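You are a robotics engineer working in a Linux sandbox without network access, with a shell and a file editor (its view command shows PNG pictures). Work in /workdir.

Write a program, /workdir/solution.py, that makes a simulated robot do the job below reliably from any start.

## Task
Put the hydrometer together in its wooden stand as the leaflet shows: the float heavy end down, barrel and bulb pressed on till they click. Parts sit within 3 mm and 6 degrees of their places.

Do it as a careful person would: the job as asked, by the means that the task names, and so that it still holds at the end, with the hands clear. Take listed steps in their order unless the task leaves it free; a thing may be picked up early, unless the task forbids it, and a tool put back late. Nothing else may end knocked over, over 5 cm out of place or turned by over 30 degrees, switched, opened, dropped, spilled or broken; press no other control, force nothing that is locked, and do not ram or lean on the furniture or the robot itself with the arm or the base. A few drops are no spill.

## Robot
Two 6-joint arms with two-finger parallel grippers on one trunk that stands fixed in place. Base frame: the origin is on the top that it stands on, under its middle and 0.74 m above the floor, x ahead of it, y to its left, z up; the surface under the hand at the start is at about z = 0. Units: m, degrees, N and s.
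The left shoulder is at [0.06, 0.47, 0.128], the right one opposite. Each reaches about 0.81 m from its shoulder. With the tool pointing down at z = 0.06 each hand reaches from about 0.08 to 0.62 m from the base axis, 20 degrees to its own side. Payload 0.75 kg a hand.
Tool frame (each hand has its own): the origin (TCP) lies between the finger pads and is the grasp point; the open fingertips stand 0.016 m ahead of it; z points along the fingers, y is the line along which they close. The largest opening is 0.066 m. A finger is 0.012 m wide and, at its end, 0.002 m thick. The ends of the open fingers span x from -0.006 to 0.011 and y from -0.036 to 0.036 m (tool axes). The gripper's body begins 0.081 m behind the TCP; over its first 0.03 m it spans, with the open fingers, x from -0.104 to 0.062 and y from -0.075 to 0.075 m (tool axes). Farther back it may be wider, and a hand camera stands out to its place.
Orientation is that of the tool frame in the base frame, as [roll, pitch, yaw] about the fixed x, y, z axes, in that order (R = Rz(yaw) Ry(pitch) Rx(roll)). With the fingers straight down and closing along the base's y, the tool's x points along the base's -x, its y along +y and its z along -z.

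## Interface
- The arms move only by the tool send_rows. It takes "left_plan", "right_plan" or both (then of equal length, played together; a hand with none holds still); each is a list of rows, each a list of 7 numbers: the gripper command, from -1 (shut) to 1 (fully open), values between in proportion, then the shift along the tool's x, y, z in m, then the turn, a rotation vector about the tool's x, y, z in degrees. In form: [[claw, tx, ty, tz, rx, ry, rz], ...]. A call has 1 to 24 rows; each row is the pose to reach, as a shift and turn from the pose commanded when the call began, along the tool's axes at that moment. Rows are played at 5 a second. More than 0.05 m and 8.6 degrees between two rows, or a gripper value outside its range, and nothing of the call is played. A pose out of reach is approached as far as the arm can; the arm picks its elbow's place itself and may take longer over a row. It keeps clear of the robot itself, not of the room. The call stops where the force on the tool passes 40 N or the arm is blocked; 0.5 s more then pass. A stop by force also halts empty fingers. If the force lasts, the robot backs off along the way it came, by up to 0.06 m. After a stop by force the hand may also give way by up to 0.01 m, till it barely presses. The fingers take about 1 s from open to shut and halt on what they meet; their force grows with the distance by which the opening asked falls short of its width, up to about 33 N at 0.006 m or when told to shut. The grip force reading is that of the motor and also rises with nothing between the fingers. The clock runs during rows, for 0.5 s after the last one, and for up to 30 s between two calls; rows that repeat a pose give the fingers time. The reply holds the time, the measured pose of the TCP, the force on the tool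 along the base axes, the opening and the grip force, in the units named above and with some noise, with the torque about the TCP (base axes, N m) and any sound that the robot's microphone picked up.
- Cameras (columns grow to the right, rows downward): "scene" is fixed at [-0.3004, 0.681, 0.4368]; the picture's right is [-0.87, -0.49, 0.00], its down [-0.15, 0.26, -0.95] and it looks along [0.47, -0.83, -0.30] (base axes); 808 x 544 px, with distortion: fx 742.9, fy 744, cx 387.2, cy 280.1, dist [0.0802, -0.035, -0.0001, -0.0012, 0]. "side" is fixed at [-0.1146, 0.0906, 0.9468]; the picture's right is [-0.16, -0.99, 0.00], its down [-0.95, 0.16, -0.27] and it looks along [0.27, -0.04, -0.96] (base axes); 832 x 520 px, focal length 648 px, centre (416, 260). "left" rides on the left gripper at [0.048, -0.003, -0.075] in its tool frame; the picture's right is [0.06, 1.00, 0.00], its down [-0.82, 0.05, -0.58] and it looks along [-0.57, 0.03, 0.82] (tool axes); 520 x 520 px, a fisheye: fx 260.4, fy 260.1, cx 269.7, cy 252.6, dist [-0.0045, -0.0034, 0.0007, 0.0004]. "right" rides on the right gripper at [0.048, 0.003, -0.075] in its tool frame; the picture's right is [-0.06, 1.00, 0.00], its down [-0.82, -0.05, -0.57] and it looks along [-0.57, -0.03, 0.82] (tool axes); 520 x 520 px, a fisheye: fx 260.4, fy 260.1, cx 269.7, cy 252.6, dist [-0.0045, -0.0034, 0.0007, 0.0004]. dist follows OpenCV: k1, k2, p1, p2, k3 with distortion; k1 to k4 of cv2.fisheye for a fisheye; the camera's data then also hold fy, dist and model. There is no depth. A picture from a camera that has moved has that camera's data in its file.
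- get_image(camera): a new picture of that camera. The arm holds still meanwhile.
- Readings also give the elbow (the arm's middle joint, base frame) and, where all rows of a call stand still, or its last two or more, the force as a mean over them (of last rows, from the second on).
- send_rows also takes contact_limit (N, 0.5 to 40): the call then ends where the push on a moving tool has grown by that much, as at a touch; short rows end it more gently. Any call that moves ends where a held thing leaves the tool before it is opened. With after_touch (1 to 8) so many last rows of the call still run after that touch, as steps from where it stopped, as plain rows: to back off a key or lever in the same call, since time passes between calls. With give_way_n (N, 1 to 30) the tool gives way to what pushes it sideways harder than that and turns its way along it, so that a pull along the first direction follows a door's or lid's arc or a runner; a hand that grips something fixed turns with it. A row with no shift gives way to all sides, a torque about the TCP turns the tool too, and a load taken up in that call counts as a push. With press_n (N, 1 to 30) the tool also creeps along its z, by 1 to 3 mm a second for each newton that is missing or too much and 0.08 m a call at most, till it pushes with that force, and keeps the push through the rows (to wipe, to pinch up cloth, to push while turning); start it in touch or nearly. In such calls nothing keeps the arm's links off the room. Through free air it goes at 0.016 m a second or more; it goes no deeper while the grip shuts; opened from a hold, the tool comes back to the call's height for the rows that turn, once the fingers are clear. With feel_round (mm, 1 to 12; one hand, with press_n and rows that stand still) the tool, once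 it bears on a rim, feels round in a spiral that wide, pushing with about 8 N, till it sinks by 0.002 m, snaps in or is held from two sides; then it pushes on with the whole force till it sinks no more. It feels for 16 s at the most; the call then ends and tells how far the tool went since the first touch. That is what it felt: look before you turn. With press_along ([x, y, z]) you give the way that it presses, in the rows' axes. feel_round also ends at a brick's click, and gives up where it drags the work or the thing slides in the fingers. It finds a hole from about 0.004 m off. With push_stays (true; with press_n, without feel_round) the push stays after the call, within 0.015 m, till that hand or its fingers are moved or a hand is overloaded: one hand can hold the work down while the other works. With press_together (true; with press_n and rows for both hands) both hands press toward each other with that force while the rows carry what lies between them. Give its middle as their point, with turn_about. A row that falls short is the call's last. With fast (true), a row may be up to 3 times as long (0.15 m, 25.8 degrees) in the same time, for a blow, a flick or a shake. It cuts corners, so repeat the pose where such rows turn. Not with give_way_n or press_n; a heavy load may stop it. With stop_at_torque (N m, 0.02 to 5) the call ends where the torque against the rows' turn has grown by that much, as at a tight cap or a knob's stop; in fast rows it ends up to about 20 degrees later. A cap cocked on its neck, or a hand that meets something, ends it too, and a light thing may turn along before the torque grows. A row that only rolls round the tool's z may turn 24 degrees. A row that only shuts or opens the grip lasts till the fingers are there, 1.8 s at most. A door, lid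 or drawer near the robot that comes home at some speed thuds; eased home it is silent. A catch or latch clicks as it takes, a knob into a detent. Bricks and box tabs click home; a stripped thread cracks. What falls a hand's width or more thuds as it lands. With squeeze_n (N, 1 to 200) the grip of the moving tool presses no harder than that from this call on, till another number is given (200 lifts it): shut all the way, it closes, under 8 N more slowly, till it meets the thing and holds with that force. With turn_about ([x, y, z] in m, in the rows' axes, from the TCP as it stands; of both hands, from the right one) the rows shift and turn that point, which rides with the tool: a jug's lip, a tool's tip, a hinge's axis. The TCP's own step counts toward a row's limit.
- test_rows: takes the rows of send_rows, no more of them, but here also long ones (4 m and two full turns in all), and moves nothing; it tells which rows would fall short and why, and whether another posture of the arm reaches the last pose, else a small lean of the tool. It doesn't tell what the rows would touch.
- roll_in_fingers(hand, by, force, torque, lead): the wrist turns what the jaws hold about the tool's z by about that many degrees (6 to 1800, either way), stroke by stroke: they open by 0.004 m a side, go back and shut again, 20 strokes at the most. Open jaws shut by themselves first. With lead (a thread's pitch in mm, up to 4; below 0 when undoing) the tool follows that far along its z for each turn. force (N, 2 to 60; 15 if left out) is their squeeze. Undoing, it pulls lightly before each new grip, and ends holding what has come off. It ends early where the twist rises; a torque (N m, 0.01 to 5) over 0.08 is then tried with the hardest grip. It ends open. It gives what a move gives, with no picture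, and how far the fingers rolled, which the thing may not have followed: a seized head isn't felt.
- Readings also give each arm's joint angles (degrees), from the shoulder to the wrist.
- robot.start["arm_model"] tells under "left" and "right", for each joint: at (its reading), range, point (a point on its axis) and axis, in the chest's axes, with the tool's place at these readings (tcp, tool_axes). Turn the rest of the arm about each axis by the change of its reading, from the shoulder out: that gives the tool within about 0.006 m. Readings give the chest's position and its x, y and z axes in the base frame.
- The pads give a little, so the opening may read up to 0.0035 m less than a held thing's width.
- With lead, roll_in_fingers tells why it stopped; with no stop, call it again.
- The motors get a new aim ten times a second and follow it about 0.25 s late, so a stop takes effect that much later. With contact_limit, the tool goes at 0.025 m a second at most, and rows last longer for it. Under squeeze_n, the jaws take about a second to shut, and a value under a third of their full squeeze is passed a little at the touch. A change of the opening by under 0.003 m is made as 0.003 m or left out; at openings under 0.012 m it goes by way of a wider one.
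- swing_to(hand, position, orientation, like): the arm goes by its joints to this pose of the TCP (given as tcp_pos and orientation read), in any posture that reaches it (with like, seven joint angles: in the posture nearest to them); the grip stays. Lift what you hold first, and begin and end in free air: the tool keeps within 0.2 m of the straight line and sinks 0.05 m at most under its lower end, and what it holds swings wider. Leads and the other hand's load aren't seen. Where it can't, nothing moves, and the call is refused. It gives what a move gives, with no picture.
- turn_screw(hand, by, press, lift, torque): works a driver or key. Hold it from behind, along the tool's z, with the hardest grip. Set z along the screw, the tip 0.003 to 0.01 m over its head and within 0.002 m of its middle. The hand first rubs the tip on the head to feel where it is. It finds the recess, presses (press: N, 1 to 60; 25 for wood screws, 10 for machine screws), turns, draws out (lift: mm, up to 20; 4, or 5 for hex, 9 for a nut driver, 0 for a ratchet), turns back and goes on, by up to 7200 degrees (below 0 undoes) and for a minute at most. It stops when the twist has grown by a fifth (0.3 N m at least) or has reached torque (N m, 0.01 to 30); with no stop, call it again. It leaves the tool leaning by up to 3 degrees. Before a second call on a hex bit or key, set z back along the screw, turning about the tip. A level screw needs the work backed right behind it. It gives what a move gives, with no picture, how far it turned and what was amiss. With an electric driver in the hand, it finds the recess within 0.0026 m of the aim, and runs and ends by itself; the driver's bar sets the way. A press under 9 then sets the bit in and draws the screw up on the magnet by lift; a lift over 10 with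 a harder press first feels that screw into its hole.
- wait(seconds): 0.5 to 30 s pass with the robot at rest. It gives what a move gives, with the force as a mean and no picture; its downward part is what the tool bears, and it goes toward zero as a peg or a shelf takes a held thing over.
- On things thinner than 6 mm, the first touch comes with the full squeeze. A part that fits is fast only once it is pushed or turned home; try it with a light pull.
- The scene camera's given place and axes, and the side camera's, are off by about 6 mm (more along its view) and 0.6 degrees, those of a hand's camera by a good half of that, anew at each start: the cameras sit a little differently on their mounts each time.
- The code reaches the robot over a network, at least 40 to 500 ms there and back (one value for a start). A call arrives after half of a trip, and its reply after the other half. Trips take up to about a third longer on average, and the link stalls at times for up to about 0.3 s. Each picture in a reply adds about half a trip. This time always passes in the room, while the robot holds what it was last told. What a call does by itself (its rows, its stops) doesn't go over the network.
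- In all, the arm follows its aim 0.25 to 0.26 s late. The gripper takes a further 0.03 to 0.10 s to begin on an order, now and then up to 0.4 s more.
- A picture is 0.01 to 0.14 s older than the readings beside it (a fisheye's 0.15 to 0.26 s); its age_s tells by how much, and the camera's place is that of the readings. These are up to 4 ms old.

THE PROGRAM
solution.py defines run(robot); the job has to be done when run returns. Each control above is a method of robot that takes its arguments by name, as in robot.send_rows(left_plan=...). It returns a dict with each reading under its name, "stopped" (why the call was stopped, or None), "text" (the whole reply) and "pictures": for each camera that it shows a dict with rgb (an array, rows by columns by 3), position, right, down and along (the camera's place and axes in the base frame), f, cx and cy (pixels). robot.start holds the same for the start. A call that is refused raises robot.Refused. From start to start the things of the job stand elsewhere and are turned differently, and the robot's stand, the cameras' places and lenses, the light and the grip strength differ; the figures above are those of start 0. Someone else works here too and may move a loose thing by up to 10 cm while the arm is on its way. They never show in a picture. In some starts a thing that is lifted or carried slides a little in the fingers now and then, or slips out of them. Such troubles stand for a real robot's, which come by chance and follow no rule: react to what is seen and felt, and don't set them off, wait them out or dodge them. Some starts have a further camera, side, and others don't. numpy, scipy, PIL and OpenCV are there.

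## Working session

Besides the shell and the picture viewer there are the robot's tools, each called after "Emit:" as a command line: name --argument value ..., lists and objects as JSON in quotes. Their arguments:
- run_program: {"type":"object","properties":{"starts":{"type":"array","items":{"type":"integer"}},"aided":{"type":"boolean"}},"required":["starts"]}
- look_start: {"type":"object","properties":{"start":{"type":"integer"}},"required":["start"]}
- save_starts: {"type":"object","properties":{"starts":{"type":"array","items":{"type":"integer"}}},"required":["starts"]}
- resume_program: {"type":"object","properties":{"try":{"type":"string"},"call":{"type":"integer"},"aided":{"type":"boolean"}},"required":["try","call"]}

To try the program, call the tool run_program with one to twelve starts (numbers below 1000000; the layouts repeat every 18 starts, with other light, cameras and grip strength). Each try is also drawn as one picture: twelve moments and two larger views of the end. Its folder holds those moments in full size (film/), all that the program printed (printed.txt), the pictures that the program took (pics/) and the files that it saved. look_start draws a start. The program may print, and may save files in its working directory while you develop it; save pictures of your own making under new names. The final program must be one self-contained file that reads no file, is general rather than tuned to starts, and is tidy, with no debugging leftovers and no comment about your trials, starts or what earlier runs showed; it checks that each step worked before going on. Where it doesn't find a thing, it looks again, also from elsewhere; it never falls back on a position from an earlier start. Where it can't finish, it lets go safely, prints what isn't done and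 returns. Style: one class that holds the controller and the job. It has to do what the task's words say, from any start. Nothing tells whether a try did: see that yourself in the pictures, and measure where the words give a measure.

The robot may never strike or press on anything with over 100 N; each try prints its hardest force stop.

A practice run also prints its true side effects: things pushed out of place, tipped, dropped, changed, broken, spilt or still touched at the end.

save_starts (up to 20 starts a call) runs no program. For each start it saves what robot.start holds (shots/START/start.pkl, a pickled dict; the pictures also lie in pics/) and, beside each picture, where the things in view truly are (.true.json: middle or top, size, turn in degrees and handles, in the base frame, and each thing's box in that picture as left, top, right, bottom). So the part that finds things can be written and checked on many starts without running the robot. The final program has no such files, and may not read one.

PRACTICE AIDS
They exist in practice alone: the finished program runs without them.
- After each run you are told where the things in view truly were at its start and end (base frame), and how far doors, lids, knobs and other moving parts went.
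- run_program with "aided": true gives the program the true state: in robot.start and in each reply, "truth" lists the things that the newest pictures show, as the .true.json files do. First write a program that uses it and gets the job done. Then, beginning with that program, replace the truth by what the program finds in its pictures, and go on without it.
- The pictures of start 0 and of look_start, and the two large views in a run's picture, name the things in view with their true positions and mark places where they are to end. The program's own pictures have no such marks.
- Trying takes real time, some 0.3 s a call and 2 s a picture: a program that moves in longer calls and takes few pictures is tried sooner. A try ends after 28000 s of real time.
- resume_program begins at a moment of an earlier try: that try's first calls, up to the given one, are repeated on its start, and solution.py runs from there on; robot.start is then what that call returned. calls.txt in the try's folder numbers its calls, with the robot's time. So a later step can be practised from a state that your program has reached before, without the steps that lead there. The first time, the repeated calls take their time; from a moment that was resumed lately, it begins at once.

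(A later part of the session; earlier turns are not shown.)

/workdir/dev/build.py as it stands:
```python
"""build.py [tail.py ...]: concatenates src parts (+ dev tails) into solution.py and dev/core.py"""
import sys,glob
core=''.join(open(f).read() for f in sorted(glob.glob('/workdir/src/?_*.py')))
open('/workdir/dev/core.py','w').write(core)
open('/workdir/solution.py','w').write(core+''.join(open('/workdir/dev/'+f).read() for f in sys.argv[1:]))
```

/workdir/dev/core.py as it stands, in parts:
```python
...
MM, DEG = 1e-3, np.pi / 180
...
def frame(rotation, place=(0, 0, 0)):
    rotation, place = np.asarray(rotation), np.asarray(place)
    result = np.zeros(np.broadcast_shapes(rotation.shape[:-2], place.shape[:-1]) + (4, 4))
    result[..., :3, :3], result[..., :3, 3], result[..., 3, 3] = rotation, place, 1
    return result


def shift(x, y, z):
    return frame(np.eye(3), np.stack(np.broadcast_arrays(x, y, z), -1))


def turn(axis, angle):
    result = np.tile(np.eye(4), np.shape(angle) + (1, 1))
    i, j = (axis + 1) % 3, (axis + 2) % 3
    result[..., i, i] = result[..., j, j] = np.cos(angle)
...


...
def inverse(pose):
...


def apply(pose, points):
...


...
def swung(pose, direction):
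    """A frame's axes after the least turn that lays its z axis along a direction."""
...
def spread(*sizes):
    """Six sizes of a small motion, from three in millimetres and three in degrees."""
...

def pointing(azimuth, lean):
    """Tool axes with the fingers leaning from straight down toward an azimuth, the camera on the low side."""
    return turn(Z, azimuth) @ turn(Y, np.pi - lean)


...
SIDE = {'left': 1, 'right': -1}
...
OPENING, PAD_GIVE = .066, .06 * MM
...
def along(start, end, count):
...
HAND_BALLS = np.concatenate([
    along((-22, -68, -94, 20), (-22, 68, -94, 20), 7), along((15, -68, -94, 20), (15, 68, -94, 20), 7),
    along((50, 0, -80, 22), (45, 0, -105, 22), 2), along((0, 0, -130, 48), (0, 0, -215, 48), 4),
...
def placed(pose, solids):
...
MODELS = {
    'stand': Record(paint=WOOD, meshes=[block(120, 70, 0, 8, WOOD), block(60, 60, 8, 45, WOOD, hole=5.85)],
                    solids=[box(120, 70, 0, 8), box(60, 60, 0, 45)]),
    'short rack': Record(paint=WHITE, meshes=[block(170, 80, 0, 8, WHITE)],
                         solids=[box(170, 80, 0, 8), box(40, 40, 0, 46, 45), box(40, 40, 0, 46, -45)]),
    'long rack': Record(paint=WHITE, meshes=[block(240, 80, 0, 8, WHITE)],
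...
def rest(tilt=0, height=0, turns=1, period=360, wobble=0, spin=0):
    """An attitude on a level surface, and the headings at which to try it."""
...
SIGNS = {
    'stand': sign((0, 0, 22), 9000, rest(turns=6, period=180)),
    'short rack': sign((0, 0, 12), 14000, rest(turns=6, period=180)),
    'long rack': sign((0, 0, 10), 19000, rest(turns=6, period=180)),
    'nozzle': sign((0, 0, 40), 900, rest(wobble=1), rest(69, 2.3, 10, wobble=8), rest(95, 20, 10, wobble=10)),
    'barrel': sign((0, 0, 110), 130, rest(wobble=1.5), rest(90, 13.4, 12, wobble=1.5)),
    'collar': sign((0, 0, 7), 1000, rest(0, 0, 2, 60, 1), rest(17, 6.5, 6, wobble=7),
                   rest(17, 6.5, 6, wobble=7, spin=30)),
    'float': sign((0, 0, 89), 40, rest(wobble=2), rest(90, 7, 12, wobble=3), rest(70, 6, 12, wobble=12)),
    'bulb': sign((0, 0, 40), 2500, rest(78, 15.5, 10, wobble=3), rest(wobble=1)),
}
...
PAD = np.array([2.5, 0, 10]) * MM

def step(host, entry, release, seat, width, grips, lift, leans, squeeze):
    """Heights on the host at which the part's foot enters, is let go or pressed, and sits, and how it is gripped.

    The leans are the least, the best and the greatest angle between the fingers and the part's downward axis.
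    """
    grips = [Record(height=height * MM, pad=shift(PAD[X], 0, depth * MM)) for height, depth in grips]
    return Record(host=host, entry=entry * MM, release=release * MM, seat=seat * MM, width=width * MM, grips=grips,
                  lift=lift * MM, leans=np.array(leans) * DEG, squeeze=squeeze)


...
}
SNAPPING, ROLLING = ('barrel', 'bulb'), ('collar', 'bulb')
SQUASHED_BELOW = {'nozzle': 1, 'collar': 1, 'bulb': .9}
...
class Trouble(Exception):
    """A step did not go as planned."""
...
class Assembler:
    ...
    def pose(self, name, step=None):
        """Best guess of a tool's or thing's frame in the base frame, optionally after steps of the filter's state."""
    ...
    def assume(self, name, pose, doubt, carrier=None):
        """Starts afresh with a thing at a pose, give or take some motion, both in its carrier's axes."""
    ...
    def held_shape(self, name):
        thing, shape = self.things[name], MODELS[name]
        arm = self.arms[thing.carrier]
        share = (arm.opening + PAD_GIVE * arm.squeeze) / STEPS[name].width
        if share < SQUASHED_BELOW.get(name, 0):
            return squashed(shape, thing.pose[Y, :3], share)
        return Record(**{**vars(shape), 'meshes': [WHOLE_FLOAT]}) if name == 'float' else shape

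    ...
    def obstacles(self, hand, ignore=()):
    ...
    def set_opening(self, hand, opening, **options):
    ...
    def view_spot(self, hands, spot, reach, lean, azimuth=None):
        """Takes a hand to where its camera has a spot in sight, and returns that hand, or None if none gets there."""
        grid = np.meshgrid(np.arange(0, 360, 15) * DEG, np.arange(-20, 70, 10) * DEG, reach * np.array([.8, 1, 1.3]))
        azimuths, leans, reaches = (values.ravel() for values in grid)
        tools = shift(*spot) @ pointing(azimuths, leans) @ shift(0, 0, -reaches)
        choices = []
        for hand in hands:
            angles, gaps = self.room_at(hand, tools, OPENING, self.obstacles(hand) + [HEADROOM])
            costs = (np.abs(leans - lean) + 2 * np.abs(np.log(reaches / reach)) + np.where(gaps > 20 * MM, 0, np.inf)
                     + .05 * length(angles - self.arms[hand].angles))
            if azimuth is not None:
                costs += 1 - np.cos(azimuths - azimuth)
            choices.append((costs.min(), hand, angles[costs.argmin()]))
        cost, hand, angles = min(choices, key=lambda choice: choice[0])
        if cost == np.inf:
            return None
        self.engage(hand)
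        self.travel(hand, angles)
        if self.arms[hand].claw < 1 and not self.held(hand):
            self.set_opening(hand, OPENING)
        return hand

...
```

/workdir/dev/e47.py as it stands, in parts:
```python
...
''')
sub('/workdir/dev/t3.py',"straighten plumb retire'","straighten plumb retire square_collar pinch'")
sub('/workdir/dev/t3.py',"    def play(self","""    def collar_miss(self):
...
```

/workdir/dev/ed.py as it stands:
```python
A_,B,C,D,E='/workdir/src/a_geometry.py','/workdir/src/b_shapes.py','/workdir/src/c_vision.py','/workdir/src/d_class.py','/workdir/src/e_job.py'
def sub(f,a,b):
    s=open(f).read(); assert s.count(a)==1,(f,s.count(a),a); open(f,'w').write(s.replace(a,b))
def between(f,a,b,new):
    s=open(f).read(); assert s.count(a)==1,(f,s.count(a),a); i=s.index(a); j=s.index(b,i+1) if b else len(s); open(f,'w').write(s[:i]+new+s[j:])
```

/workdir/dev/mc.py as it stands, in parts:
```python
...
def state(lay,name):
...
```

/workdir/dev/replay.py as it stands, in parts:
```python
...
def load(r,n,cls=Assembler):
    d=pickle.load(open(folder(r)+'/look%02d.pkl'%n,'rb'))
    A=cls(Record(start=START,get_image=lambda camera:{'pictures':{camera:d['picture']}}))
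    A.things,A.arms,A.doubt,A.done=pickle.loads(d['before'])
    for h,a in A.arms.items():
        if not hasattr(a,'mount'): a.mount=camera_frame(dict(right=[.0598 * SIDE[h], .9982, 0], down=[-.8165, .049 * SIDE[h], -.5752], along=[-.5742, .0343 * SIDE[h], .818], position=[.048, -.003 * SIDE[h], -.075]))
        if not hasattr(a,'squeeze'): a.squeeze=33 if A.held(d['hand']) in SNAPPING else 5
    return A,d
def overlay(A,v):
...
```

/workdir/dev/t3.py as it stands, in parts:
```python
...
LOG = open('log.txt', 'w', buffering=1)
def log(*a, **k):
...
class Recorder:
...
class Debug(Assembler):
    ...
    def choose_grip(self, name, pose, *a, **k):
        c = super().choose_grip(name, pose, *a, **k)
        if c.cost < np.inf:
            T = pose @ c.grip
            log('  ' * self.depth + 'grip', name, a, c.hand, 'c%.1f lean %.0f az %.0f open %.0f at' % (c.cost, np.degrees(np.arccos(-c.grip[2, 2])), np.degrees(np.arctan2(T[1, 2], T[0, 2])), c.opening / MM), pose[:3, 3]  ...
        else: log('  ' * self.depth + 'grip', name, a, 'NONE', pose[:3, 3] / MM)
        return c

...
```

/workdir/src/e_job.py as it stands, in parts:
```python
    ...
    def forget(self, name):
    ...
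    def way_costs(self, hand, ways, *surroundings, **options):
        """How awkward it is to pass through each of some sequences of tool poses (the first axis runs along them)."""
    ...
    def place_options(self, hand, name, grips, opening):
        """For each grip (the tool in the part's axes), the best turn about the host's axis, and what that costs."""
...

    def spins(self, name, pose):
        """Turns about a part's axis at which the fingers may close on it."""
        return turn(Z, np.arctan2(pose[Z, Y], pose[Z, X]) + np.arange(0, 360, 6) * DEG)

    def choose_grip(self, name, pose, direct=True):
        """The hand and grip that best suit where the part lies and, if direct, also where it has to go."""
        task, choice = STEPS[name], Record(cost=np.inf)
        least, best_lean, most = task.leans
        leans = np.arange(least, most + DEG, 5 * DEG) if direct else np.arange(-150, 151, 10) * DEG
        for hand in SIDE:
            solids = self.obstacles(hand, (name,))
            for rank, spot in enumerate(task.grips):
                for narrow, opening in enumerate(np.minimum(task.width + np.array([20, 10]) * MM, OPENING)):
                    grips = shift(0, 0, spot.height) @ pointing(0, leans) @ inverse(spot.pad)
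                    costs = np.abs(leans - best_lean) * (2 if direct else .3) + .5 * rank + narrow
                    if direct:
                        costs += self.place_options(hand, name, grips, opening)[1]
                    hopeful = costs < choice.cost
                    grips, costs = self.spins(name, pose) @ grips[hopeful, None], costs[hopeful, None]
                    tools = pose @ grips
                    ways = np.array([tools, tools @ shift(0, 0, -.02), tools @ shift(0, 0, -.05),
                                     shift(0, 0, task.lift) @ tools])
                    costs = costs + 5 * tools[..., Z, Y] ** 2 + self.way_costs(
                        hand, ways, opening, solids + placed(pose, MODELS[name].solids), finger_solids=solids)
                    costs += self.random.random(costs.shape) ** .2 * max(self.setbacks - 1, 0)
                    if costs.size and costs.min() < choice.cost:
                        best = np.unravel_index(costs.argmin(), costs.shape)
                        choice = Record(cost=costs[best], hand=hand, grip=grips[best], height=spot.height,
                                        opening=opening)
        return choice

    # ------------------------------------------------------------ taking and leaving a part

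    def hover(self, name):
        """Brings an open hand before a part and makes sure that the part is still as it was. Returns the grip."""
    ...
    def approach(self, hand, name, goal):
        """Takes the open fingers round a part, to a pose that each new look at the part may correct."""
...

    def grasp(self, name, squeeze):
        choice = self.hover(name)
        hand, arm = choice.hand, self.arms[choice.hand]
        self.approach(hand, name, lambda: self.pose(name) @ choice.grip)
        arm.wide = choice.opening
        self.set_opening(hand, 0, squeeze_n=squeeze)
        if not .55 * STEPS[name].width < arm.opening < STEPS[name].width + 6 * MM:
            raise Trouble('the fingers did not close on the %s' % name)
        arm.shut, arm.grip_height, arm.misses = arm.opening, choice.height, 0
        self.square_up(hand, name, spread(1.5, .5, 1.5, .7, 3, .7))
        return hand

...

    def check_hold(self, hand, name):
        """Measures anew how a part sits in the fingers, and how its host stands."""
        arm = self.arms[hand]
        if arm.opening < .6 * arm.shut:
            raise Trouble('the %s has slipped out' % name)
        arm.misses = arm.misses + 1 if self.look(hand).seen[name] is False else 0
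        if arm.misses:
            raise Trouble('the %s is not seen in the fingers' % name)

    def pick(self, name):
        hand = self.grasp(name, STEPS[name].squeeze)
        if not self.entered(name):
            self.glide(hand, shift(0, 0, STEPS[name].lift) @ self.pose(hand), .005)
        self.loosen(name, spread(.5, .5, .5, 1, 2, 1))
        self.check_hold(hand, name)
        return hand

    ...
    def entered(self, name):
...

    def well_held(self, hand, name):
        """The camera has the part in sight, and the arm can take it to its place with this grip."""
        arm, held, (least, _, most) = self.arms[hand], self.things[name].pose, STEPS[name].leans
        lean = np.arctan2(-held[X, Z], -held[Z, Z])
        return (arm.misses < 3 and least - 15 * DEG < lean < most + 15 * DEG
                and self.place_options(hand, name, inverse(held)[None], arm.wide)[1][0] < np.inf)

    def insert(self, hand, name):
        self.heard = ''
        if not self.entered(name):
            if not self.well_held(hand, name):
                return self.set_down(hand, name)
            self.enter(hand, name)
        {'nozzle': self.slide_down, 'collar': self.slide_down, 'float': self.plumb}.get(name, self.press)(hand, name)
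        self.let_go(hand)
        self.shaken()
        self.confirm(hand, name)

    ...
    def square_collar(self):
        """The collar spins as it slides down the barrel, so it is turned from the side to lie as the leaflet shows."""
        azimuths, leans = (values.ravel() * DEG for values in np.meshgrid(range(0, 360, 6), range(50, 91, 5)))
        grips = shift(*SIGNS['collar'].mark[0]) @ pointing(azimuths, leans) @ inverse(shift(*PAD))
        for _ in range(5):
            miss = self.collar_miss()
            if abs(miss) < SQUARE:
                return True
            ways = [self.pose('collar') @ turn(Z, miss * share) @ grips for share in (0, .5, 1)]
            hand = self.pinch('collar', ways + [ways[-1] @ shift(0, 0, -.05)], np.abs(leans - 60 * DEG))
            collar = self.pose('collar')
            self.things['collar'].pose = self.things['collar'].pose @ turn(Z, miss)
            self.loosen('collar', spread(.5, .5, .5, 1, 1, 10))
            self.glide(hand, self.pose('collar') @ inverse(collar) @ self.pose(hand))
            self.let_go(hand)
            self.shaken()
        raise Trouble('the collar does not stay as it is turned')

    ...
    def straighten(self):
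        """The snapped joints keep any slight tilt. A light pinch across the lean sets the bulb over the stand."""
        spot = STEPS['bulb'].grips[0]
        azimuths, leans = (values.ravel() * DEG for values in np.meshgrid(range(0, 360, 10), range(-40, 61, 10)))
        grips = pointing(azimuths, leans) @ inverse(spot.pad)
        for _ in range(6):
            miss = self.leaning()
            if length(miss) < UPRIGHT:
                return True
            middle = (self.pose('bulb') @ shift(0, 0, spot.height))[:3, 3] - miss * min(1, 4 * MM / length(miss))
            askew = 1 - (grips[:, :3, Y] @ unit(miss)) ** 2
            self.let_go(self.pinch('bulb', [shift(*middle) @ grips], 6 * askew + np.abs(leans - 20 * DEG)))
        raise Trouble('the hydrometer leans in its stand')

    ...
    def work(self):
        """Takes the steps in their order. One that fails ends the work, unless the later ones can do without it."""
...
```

```bash
cd /workdir/runs; awk '/DROP/{p=1} p' 047_start199/log.txt | cut -c1-130 | grep -v "recover\|> pick" | head -24; cd ../dev; python - <<'EOF'
import pickle
for n in (56,58,60,70): print(pickle.load(open('/workdir/runs/047_start199/look%02d.pkl'%n,'rb'))['truth'].get('red rubber bulb'))
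EOF
```

```text
DROP bulb at [  30.1 -103.5   92.9]
  TROUBLE dropped for a test c271
  > find bulb c274 t429
    L54 c277 r sta+ lr+ bar+0.90/2 col+0.84/0 flo+0.78/0 bul+0.76/2
  grip bulb () right c6.0 lean 105 az -156 open 66 at [ 116.8 -119.4   15. ]
  L55 c280 r lr+ bul-0.56/0
  > find bulb c280 t442
    L56 c282 r sta+ lr+ bar+0.83/0 col+0.82/0 flo+0.85/0 bul+0.83/3
  grip bulb () right c6.0 lean 105 az -157 open 66 at [ 118.  -118.9   15.2]
  L57 c285 r lr+ bul+0.52/3
  L58 c287 r lr+ bul-0.46/1
  TROUBLE the bulb has moved c287
  grip bulb () right c6.6 lean 105 az -158 open 66 at [ 117.9 -119.2   15.5]
  L59 c292 r lr+ bul+0.51/1
  L60 c294 r lr+ bul-0.45/1
  TROUBLE the bulb has moved c294
  grip bulb () right c7.4 lean 105 az -157 open 66 at [ 117.8 -119.    15.7]
  L61 c299 r lr+ bul+0.51/0
  L62 c301 r lr+ bul-0.45/1
  TROUBLE the bulb has moved c301
  grip bulb () right c7.7 lean 110 az -153 open 66 at [ 117.7 -119.    15.8]
  L63 c306 r lr+ bul+0.68/1
  grip bulb () right c6.4 lean 60 az 172 open 66 at [  53.4 -176.5   14.9]
  L64 c310 r sta+ lr+ sr+ col+0.78/0 bul-0.64/1
{'name': 'red rubber bulb', 'centre': [0.079, -0.145, 0.026], 'size': [0.05, 0.05, 0.072], 'yaw': -67.0, 'tilt': 100, 'foot_top_z': [-0.014, 0.065]}
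{'name': 'red rubber bulb', 'centre': [0.079, -0.145, 0.026], 'size': [0.05, 0.05, 0.072], 'yaw': -67.0, 'tilt': 100, 'foot_top_z': [-0.014, 0.065]}
{'name': 'red rubber bulb', 'centre': [0.079, -0.145, 0.026], 'size': [0.05, 0.05, 0.072], 'yaw': -67.0, 'tilt': 100, 'foot_top_z': [-0.014, 0.065]}
{'name': 'red rubber bulb', 'centre': [0.079, -0.145, 0.026], 'size': [0.05, 0.05, 0.072], 'yaw': -67.0, 'tilt': 100, 'foot_top_z': [-0.014, 0.065]}
```

```bash
cd /workdir/dev; cat > e49.py <<'EOF'
from ed import *
sub(A_,'''def pointing(''','''def combinations(*ranges):
    """Every combination of values from some ranges, as one array for each range."""
    return np.array(list(itertools.product(*ranges))).T


def pointing(''')
sub(A_,"along((-22, -68, -94, 20), (-22, 68, -94, 20), 7), along((15, -68, -94, 20), (15, 68, -94, 20), 7),","along((-22, -63, -94, 20), (-22, 63, -94, 20), 7), along((15, -63, -94, 20), (15, 63, -94, 20), 7),")
sub(B,"""                   rest(17, 6.5, 6, wobble=7, spin=30)),""","""                   rest(17, 6.5, 6, wobble=7, spin=30), rest(90, 21, 6, 180, 9), rest(90, 21, 6, 180, 9, 30)),""")
sub(B,"rest(78, 15.5, 10, wobble=3), rest(wobble=1)),","rest(78, 15.5, 10, wobble=3), rest(wobble=1), rest(100, 33, 10, wobble=7),\n                 rest(66, 14, 10, wobble=7)),")
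between(B,"def step(host","SNAPPING, ROLLING",'''def site(height, width, depth=11, aside=0, steepest=150):
    """A place on a part for the finger pads: its width, how far ahead of the TCP it lies, and the lean it allows."""
    return Record(place=shift(0, aside * MM, height * MM), pad=shift(PAD[X], 0, depth * MM), width=width * MM,
                  steepest=steepest * DEG)


def step(host, entry, release, seat, lift, leans, squeeze, *sites):
    """Heights on the host at which the part's foot enters, is let go or pressed, and sits, and how it is gripped.

    The leans are the least, the best and the greatest angle between the fingers and the part's downward axis.
    """
    return Record(host=host, entry=entry * MM, release=release * MM, seat=seat * MM, lift=lift * MM,
                  leans=np.array(leans) * DEG, squeeze=squeeze, sites=sites)


STEPS = {
    'nozzle': step('stand', 45, 13, 10, 30, (0, 25, 100), 8, site(43, 32, 10), site(43, 32, 13)),
    'barrel': step('nozzle', 59, 57, 47, 55, (0, 20, 100), 200, site(129, 22.6)),
    'collar': step('barrel', 135, 62, 0, 30, (0, 30, 100), 3, site(9, 42), site(11, 42)),
    'float': step('barrel', 135, 59, 12, 45, (0, 25, 100), 15, site(88, 6, 10), site(88, 6, 13)),
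    'bulb': step('barrel', 135, 130, 120, 35, (25, 45, 125), 200, site(46, 50, 8), site(46, 50, 12)),
}
MAKESHIFT_SITES = {
    'nozzle': (site(56, 24), site(24, 11, 12)),
    'barrel': (site(70, 27), site(20, 27)),
    'collar': (site(12, 8, 12, 17.6, 45), site(12, 8, 12, -17.6, 45)),
    'float': (site(45, 14, 13),),
    'bulb': (site(10, 31),),
}
''')
sub(D,"/ STEPS[name].width\n","/ arm.site.width\n")
sub(D,'''        grid = np.meshgrid(np.arange(0, 360, 15) * DEG, np.arange(-20, 70, 10) * DEG, reach * np.array([.8, 1, 1.3]))
        azimuths, leans, reaches = (values.ravel() for values in grid)
''','''        grid = combinations(range(0, 360, 15), range(-20, 70, 10), (.8, 1, 1.3))
        azimuths, leans, reaches = grid * [[DEG], [DEG], [reach]]
''')
between(E,"    def spins(self","    # ------------------------------------------------------------ taking and leaving",'''    def choose_grip(self, name, pose, direct=True):
        """The hand and grip that best suit where the part lies and, if direct, also where it has to go."""
        task, choice = STEPS[name], Record(cost=np.inf)
        least, best_lean, most = task.leans
        if direct:
            sites, (leans, skews) = task.sites, combinations(np.arange(least, most + DEG, 5 * DEG), [0])
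        else:
            sites = task.sites + MAKESHIFT_SITES[name]
            leans, skews = combinations(range(-150, 151, 10), (-15, 0, 15)) * DEG
        spins = turn(Z, np.arctan2(pose[Z, Y], pose[Z, X]) + np.arange(0, 360, 6) * DEG)
        for (rank, site), spare, hand in itertools.product(enumerate(sites), (20, 10), SIDE):
            solids, opening = self.obstacles(hand, (name,)), min(site.width + spare * MM, OPENING)
            grips = site.place @ turn(X, skews) @ pointing(0, leans) @ inverse(site.pad)
            costs = np.abs(leans - best_lean) * (2 if direct else .3) + 6 * np.abs(skews) + .5 * rank + (spare < 20)
            if direct:
                costs += self.place_options(hand, name, grips, opening)[1]
            hopeful = (costs < choice.cost) & (np.abs(leans) <= site.steepest)
            grips, costs = spins @ grips[hopeful, None], costs[hopeful, None]
            tools = pose @ grips
            ways = np.array([tools @ shift(0, 0, -back) for back in (0, .02, .05)] + [shift(0, 0, task.lift) @ tools])
            costs = costs + 5 * tools[..., Z, Y] ** 2 + self.way_costs(
                hand, ways, opening, solids + placed(pose, MODELS[name].solids), finger_solids=solids)
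            costs += self.random.random(costs.shape) ** .2 * max(self.setbacks - 1, 0)
            if costs.size and costs.min() < choice.cost:
                best = np.unravel_index(costs.argmin(), costs.shape)
                choice = Record(cost=costs[best], hand=hand, grip=grips[best], site=site, opening=opening)
        return choice

''')
between(E,"    def grasp(self","    def check_hold(",'''    def grasp(self, name):
        """Closes a hand on a part. The flat pads centre what they meet and lay the part's axis in their own plane."""
        choice = self.hover(name)
        hand, arm, site = choice.hand, self.arms[choice.hand], choice.site
        arm.wide = choice.opening
        try:
            self.approach(hand, name, lambda: self.pose(name) @ choice.grip)
        except Trouble:
            if not self.entered(name):
                self.forget(name)
            raise
        self.set_opening(hand, 0, squeeze_n=STEPS[name].squeeze)
        if not .55 * site.width < arm.opening < site.width + 6 * MM:
            raise Trouble('the fingers did not close on the %s' % name)
        arm.shut, arm.site, arm.misses = arm.opening, site, 0
        held = inverse(self.pose(hand)) @ self.pose(name) @ shift(0, 0, site.place[Z, 3])
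        held = frame(swung(held, held[:3, Z] * (1, 0, 1)), held[:3, 3] * (1, 0, 1))
        self.assume(name, shift(0, -site.place[Y, 3], 0) @ held @ shift(0, 0, -site.place[Z, 3]),
                    spread(1.5, .5, 1.5, .7, 3, .7), hand)
        return hand

''')
sub(E,"hand = self.grasp(name, STEPS[name].squeeze)","hand = self.grasp(name)")
between(E,"    def well_held(","    def insert(",'''    def well_held(self, hand, name):
        """The camera has the part in sight, and the arm can take it to its place with this grip."""
        arm, held, task = self.arms[hand], self.things[name].pose, STEPS[name]
        (least, _, most), lean = task.leans, np.arctan2(-held[X, Z], -held[Z, Z])
        return (arm.misses < 3 and any(site is arm.site for site in task.sites)
                and least - 15 * DEG < lean < most + 15 * DEG
                and self.place_options(hand, name, inverse(held)[None], arm.wide)[1][0] < np.inf)

''')
sub(E,"azimuths, leans = (values.ravel() * DEG for values in np.meshgrid(range(0, 360, 6), range(50, 91, 5)))","azimuths, leans = combinations(range(0, 360, 6), range(50, 91, 5)) * DEG")
sub(E,'''        spot = STEPS['bulb'].grips[0]
        azimuths, leans = (values.ravel() * DEG for values in np.meshgrid(range(0, 360, 10), range(-40, 61, 10)))
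        grips = pointing(azimuths, leans) @ inverse(spot.pad)
''','''        site = STEPS['bulb'].sites[0]
        azimuths, leans = combinations(range(0, 360, 10), range(-40, 61, 10)) * DEG
        grips = pointing(azimuths, leans) @ inverse(site.pad)
''')
sub(E,"(self.pose('bulb') @ shift(0, 0, spot.height))[:3, 3]","(self.pose('bulb') @ site.place)[:3, 3]")
sub('/workdir/dev/t3.py',"'c%.1f lean %.0f az %.0f open %.0f at' % (c.cost,","'c%.1f site %.0f/%.0f lean %.0f az %.0f open %.0f at' % (c.cost, c.site.place[2, 3] / MM, c.site.place[1, 3] / MM,")
sub('/workdir/dev/replay.py',"    return A,d","""        if A.held(h) and not hasattr(a,'site'): a.site=STEPS[A.held(h)].sites[0]
    return A,d""")
EOF
python e49.py; python build.py t3.py; cat > mc3.py <<'EOF'
from mc import *
name=sys.argv[1]; res=pickle.load(open('/workdir/v/mc_%s_%s.pkl'%(name,sys.argv[2]),'rb')); n=k=0; t=time.time(); out=[]
for lay,N,bad in res:
    if not bad: continue
    A=state(lay,name)
    for T in bad:
        A.things[name].pose=T; c=A.choose_grip(name,T,direct=False); n+=1; k+=c.cost<np.inf
        if c.cost<np.inf: out.append('%d%s:%.0f/%.0f c%.0f'%(lay,apply(T,SIGNS[name].mark)[0,:2].dot(1000).astype(int),c.site.place[2,3]/MM,c.site.place[1,3]/MM,c.cost))
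print(name,k,'of',n,'%.1fs each'%((time.time()-t)/n),*out)
EOF
export OMP_NUM_THREADS=1 OPENBLAS_NUM_THREADS=1; for n in collar nozzle; do python mc3.py $n 0 & python mc3.py $n 1; wait; done
```

```text
collar 14 of 32 1.8s each 0[ 90 -82]:12/18 c6 2[29 70]:12/18 c8 2[59 73]:12/18 c6 2[ 64 100]:12/18 c6 2[50 83]:12/18 c7 2[ 51 101]:12/18 c7 2[48 66]:12/-18 c7 6[  10 -183]:12/-18 c10 6[  52 -175]:12/-18 c3 6[  79 -167]:12/-18 c3 6[  96 -172]:12/18 c3 6[ 66 -64]:12/18 c8 6[  50 -188]:12/-18 c5 12[119 -18]:12/18 c4
collar 12 of 29 2.1s each 1[ 55 -50]:12/-18 c4 1[109  35]:12/-18 c5 1[ 98 -26]:12/18 c4 1[ 97 -48]:11/0 c3 1[110  21]:12/-18 c9 1[ 92 -38]:12/18 c3 1[ 63 -46]:9/0 c5 1[  92 -102]:12/18 c7 1[100  20]:12/-18 c9 1[ 81 -98]:12/18 c7 1[95 23]:12/-18 c9 1[ 87 -20]:12/18 c5
nozzle 16 of 31 4.4s each 0[ 31 -65]:43/0 c10 0[56 52]:56/0 c4 4[80 15]:43/0 c6 4[62 55]:56/0 c8 10[ 38 316]:56/0 c5 10[ 65 328]:24/0 c4 10[ 21 316]:56/0 c5 12[ 41 191]:56/0 c4 12[  8 203]:56/0 c4 12[-40 320]:56/0 c8 12[ -2 353]:56/0 c4 14[ 75 -18]:56/0 c6 14[-24  98]:24/0 c6 14[126  13]:56/0 c7 14[ 55 129]:56/0 c5 16[ 49 212]:56/0 c5
nozzle 38 of 48 5.5s each 5[46 55]:43/0 c4 5[ 23 169]:56/0 c11 5[ 25 150]:56/0 c7 5[54 64]:56/0 c5 5[73 11]:24/0 c6 5[ 59 125]:56/0 c5 5[84 42]:56/0 c5 5[55 92]:56/0 c3 9[80  5]:56/0 c7 9[52 80]:56/0 c6 9[119  25]:56/0 c5 9[104  -9]:56/0 c6 9[133 -41]:43/0 c4 9[77  0]:56/0 c5 9[69 11]:56/0 c6 9[131 -14]:24/0 c9 9[37 64]:43/0 c5 11[ 8 98]:56/0 c7 11[ 27 132]:56/0 c5 11[117   5]:24/0 c7 11[49 61]:56/0 c6 11[89 -7]:56/0 c5 11[ 29 166]:56/0 c5 15[61 44]:56/0 c6 15[  35 -168]:56/0 c5 15[69 22]:56/0 c7 15[  45 -131]:56/0 c7 15[  20 -145]:56/0 c4 15[  21 -106]:43/0 c6 15[  0 -78]:56/0 c10 15[ 82 -91]:56/0 c5 15[   0 -108]:56/0 c9 15[123   9]:24/0 c9 15[  10 -172]:24/0 c7 15[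 -8 -96]:56/0 c11 15[  91 -121]:56/0 c9 15[ 62 -64]:56/0 c6 15[  22 -116]:56/0 c5
```

```bash
cd /workdir/dev; cat > t14.py <<'EOF'


class Forcer(Dropper):
    """Takes some parts by a makeshift site the first time."""
    def hover(self, name):
        self.forcing = name in self.forced and (self.dropped or name != self.victim)
        try:
            return super().hover(name)
        finally:
            self.forcing = False

    def set_down(self, hand, name):
        self.forced.discard(name)
        return super().set_down(hand, name)

    forcing = False

    def choose_grip(self, name, pose, direct=True):
        if not self.forcing: return super().choose_grip(name, pose, direct)
        task = STEPS[name]; sites = task.sites; task.sites = ()
        try:
            c = super().choose_grip(name, pose, False)
        finally:
            task.sites = sites
        return c if c.cost < np.inf else super().choose_grip(name, pose, direct)


def run(robot):
    R = Recorder(robot); A = Forcer(R); t = time.process_time()
    import os; s = int(os.getcwd().split('start')[-1])
    A.victim, A.share = ('nozzle', 'nozzle', 'barrel', 'float')[s % 4], .45
    A.forced = {A.victim, 'collar'} | ({'bulb'} if s % 2 else set())
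    print('victim', A.victim, A.forced)
    try:
        A.work()
    except Exception:
        traceback.print_exc(); traceback.print_exc(file=LOG)
    log('END calls', R.calls, 'time', R.time, 'looks', A.count, 'cpu %.0f' % (time.process_time() - t), A.done)
EOF
python build.py t3.py t9.py t14.py
```

```text
(no output)
```

Emit:
run_program --starts '[200,201,207,208,209,210]' --aided true

```text
start 200: the program ran to its end; ended at 1270 s after 407 calls; force stops 0; side effects: none; picture: runs/049_start200/film.png
truly, at the start (base frame, m): rubber nozzle middle [0.217, 0.019, 0.03], turned 17.0 degrees; yellow collar middle [0.115, 0.038, 0.015], turned -49.0 degrees; striped float middle [0.119, 0.158, 0.056], turned 122.0 degrees; clear barrel middle [0.037, -0.259, 0.076], turned 101.0 degrees; red rubber bulb middle [0.273, 0.152, 0.023], turned 13.0 degrees; long drying rack middle [0.075, 0.231, 0.02], turned 122.0 degrees; drying rack middle [0.028, -0.215, 0.025], turned 101.0 degrees
truly, at the end (base frame, m): rubber nozzle middle [0.237, -0.061, 0.03], turned 28.0 degrees; yellow collar middle [0.115, 0.038, 0.015], turned -49.0 degrees; striped float middle [0.119, 0.158, 0.056], turned 122.0 degrees; clear barrel middle [0.037, -0.259, 0.076], turned 101.0 degrees; red rubber bulb middle [0.273, 0.152, 0.023], turned 13.0 degrees; long drying rack middle [0.075, 0.231, 0.02], turned 122.0 degrees
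victim nozzle {'collar', 'nozzle'}
Trouble: dropped for a test
Trouble: the nozzle has moved
Trouble: the nozzle has moved
Trouble: row 1 steps farther than a row can; nothing moved
Trouble: the nozzle has moved
Trouble: the nozzle has moved
Trouble: the nozzle cannot be gripped where it is
Trouble: the nozzle has moved
Trouble: the fingers did not close on the nozzle
Trouble: the nozzle cannot be gripped where it is
Not done: the nozzle is not in its place; the barrel is not in its place; the collar is not in its place; the collar is not turned as the leaflet shows; the float is not in its place; the bulb is not in its place; the hydrometer is not seen to stand upright

start 201: the program ran to its end; ended at 746 s after 392 calls; force stops 0; side effects: none; picture: runs/049_start201/film.png
truly, at the start (base frame, m): rubber nozzle middle [0.251, -0.324, 0.03], turned -127.0 degrees; yellow collar middle [0.219, 0.345, 0.013], turned -135.0 degrees; striped float middle [0.169, 0.139, 0.056], turned 70.0 degrees; clear barrel middle [0.189, -0.225, 0.076], turned 121.0 degrees; red rubber bulb middle [0.041, 0.13, 0.023], turned 11.0 degrees; long drying rack middle [0.198, 0.219, 0.02], turned 70.0 degrees; drying rack middle [0.166, -0.186, 0.025], turned 121.0 degrees
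truly, at the end (base frame, m): rubber nozzle middle [0.12, -0.02, 0.04], turned -137.0 degrees; yellow collar middle [0.12, -0.021, 0.064], turned 92.0 degrees; striped float middle [0.119, -0.021, 0.117], turned 86.0 degrees; clear barrel middle [0.12, -0.02, 0.125], turned 83.0 degrees; red rubber bulb middle [0.12, -0.02, 0.213], turned -47.0 degrees; long drying rack middle [0.198, 0.219, 0.02], turned 70.0 degrees; drying rack middle [0.165, -0.187, 0.025], turned 121.0 degrees
victim nozzle {'bulb', 'collar', 'nozzle'}
Trouble: dropped for a test
Trouble: the bulb is not seen in the fingers
The hydrometer is assembled.

start 207: the program ran to its end; ended at 796 s after 423 calls; force stops 0; side effects: none; picture: runs/049_start207/film.png
truly, at the start (base frame, m): rubber nozzle middle [0.094, -0.006, 0.03], turned 114.0 degrees; yellow collar middle [0.258, -0.086, 0.007], turned 165.0 degrees; striped float middle [0.128, -0.109, 0.056], turned -98.0 degrees; clear barrel middle [0.146, 0.241, 0.076], turned -115.0 degrees; red rubber bulb middle [0.232, -0.3, 0.023], turned -174.0 degrees; leaflet middle [0.445, 0.012, 0.133], turned -100.0 degrees; long drying rack middle [0.116, -0.193, 0.02], turned -98.0 degrees; drying rack middle [0.127, 0.2, 0.025], turned -115.0 degrees
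truly, at the end (base frame, m): rubber nozzle middle [0.181, 0.02, 0.04], turned 172.0 degrees; yellow collar middle [0.182, 0.02, 0.064], turned -30.0 degrees; striped float middle [0.181, 0.02, 0.117], turned -124.0 degrees; clear barrel middle [0.181, 0.02, 0.125], turned -2.0 degrees; red rubber bulb middle [0.18, 0.019, 0.213], turned -36.0 degrees; drying rack middle [0.127, 0.2, 0.025], turned -115.0 degrees; long drying rack middle [0.116, -0.193, 0.02], turned -98.0 degrees
victim float {'collar', 'float', 'bulb'}
Trouble: dropped for a test
Trouble: the float has moved
Trouble: there is no free way for the right arm
The hydrometer is assembled.

start 208: the program ran to its end; ended at 664 s after 376 calls; force stops 0; side effects: none; picture: runs/049_start208/film.png
truly, at the start (base frame, m): rubber nozzle middle [0.054, 0.311, 0.03], turned 105.0 degrees; yellow collar middle [0.242, -0.167, 0.007], turned -96.0 degrees; striped float middle [0.16, -0.135, 0.056], turned -90.0 degrees; clear barrel middle [0.089, 0.207, 0.076], turned -98.0 degrees; red rubber bulb middle [0.037, -0.125, 0.023], turned -17.0 degrees; leaflet middle [0.403, 0.047, 0.133], turned -96.0 degrees; long drying rack middle [0.16, -0.22, 0.02], turned -90.0 degrees; drying rack middle [0.083, 0.163, 0.025], turned -98.0 degrees
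truly, at the end (base frame, m): rubber nozzle middle [0.179, 0.02, 0.04], turned 134.0 degrees; yellow collar middle [0.179, 0.02, 0.064], turned 29.0 degrees; striped float middle [0.179, 0.021, 0.117], turned -112.0 degrees; clear barrel middle [0.179, 0.02, 0.125], turned -13.0 degrees; red rubber bulb middle [0.179, 0.02, 0.213], turned -82.0 degrees; long drying rack middle [0.159, -0.221, 0.02], turned -90.0 degrees; leaflet middle [0.403, 0.047, 0.133], turned -96.0 degrees
victim nozzle {'nozzle', 'collar'}
Trouble: dropped for a test
The hydrometer is assembled.

start 209: the program ran to its end; ended at 702 s after 398 calls; force stops 0; side effects: none; picture: runs/049_start209/film.png
truly, at the start (base frame, m): rubber nozzle middle [0.098, 0.093, 0.03], turned 42.0 degrees; yellow collar middle [0.262, -0.138, 0.007], turned -43.0 degrees; striped float middle [0.16, -0.135, 0.056], turned -90.0 degrees; clear barrel middle [0.117, 0.313, 0.076], turned -72.0 degrees; red rubber bulb middle [0.032, -0.191, 0.023], turned -67.0 degrees; leaflet middle [0.458, -0.068, 0.133], turned -98.0 degrees; long drying rack middle [0.16, -0.22, 0.02], turned -90.0 degrees; drying rack middle [0.132, 0.27, 0.025], turned -72.0 degrees
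truly, at the end (base frame, m): rubber nozzle middle [0.18, 0.02, 0.04], turned -36.0 degrees; yellow collar middle [0.18, 0.021, 0.064], turned -89.0 degrees; striped float middle [0.179, 0.019, 0.117], turned -110.0 degrees; clear barrel middle [0.18, 0.02, 0.125], turned 23.0 degrees; red rubber bulb middle [0.18, 0.02, 0.213], turned -146.0 degrees; drying rack middle [0.132, 0.27, 0.025], turned -72.0 degrees; long drying rack middle [0.16, -0.222, 0.02], turned -90.0 degrees; leaflet middle [0.458, -0.068, 0.133], turned -98.0 degrees
victim nozzle {'nozzle', 'collar', 'bulb'}
Trouble: dropped for a test
Trouble: the nozzle is not seen in the fingers
The hydrometer is assembled.

start 210: the program ran to its end; ended at 621 s after 240 calls; force stops 0; side effects: none; picture: runs/049_start210/film.png
truly, at the start (base frame, m): rubber nozzle middle [0.037, 0.312, 0.03], turned 84.0 degrees; yellow collar middle [0.189, -0.043, 0.015], turned 83.0 degrees; striped float middle [0.137, -0.16, 0.056], turned -121.0 degrees; clear barrel middle [0.278, 0.293, 0.076], turned -86.0 degrees; red rubber bulb middle [0.278, -0.17, 0.023], turned 3.0 degrees; leaflet middle [0.475, 0.082, 0.133], turned -100.0 degrees; drying rack middle [0.282, 0.248, 0.025], turned -86.0 degrees; long drying rack middle [0.094, -0.233, 0.02], turned -121.0 degrees
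truly, at the end (base frame, m): rubber nozzle middle [0.181, 0.019, 0.04], turned -174.0 degrees; yellow collar middle [0.232, -0.109, 0.007], turned 92.0 degrees; striped float middle [0.137, -0.16, 0.056], turned -121.0 degrees; clear barrel middle [0.287, 0.193, 0.112], turned -46.0 degrees; red rubber bulb middle [0.278, -0.17, 0.023], turned 3.0 degrees; drying rack middle [0.281, 0.248, 0.025], turned -86.0 degrees; long drying rack middle [0.094, -0.233, 0.02], turned -121.0 degrees; leaflet middle [0.475, 0.082, 0.133], turned -100.0 degrees
victim barrel {'collar', 'barrel'}
Trouble: dropped for a test
Trouble: the barrel is nowhere to be seen
Not done: the barrel is not in its place; the collar is not in its place; the collar is not turned as the leaflet shows; the float is not in its place; the bulb is not in its place; the hydrometer is not seen to stand upright
```

```bash
cd /workdir; ls; wc -l src/*.py; ls backups
```

```text
backups
dev
pics
runs
shots
solution.py
src
start0
v
  164 src/a_geometry.py
  195 src/b_shapes.py
  176 src/c_vision.py
  568 src/d_class.py
  548 src/e_job.py
    4 src/f_run.py
 1655 total
solution_run044.py
src_before044
src_before_hook2
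src_run029
src_run044
```

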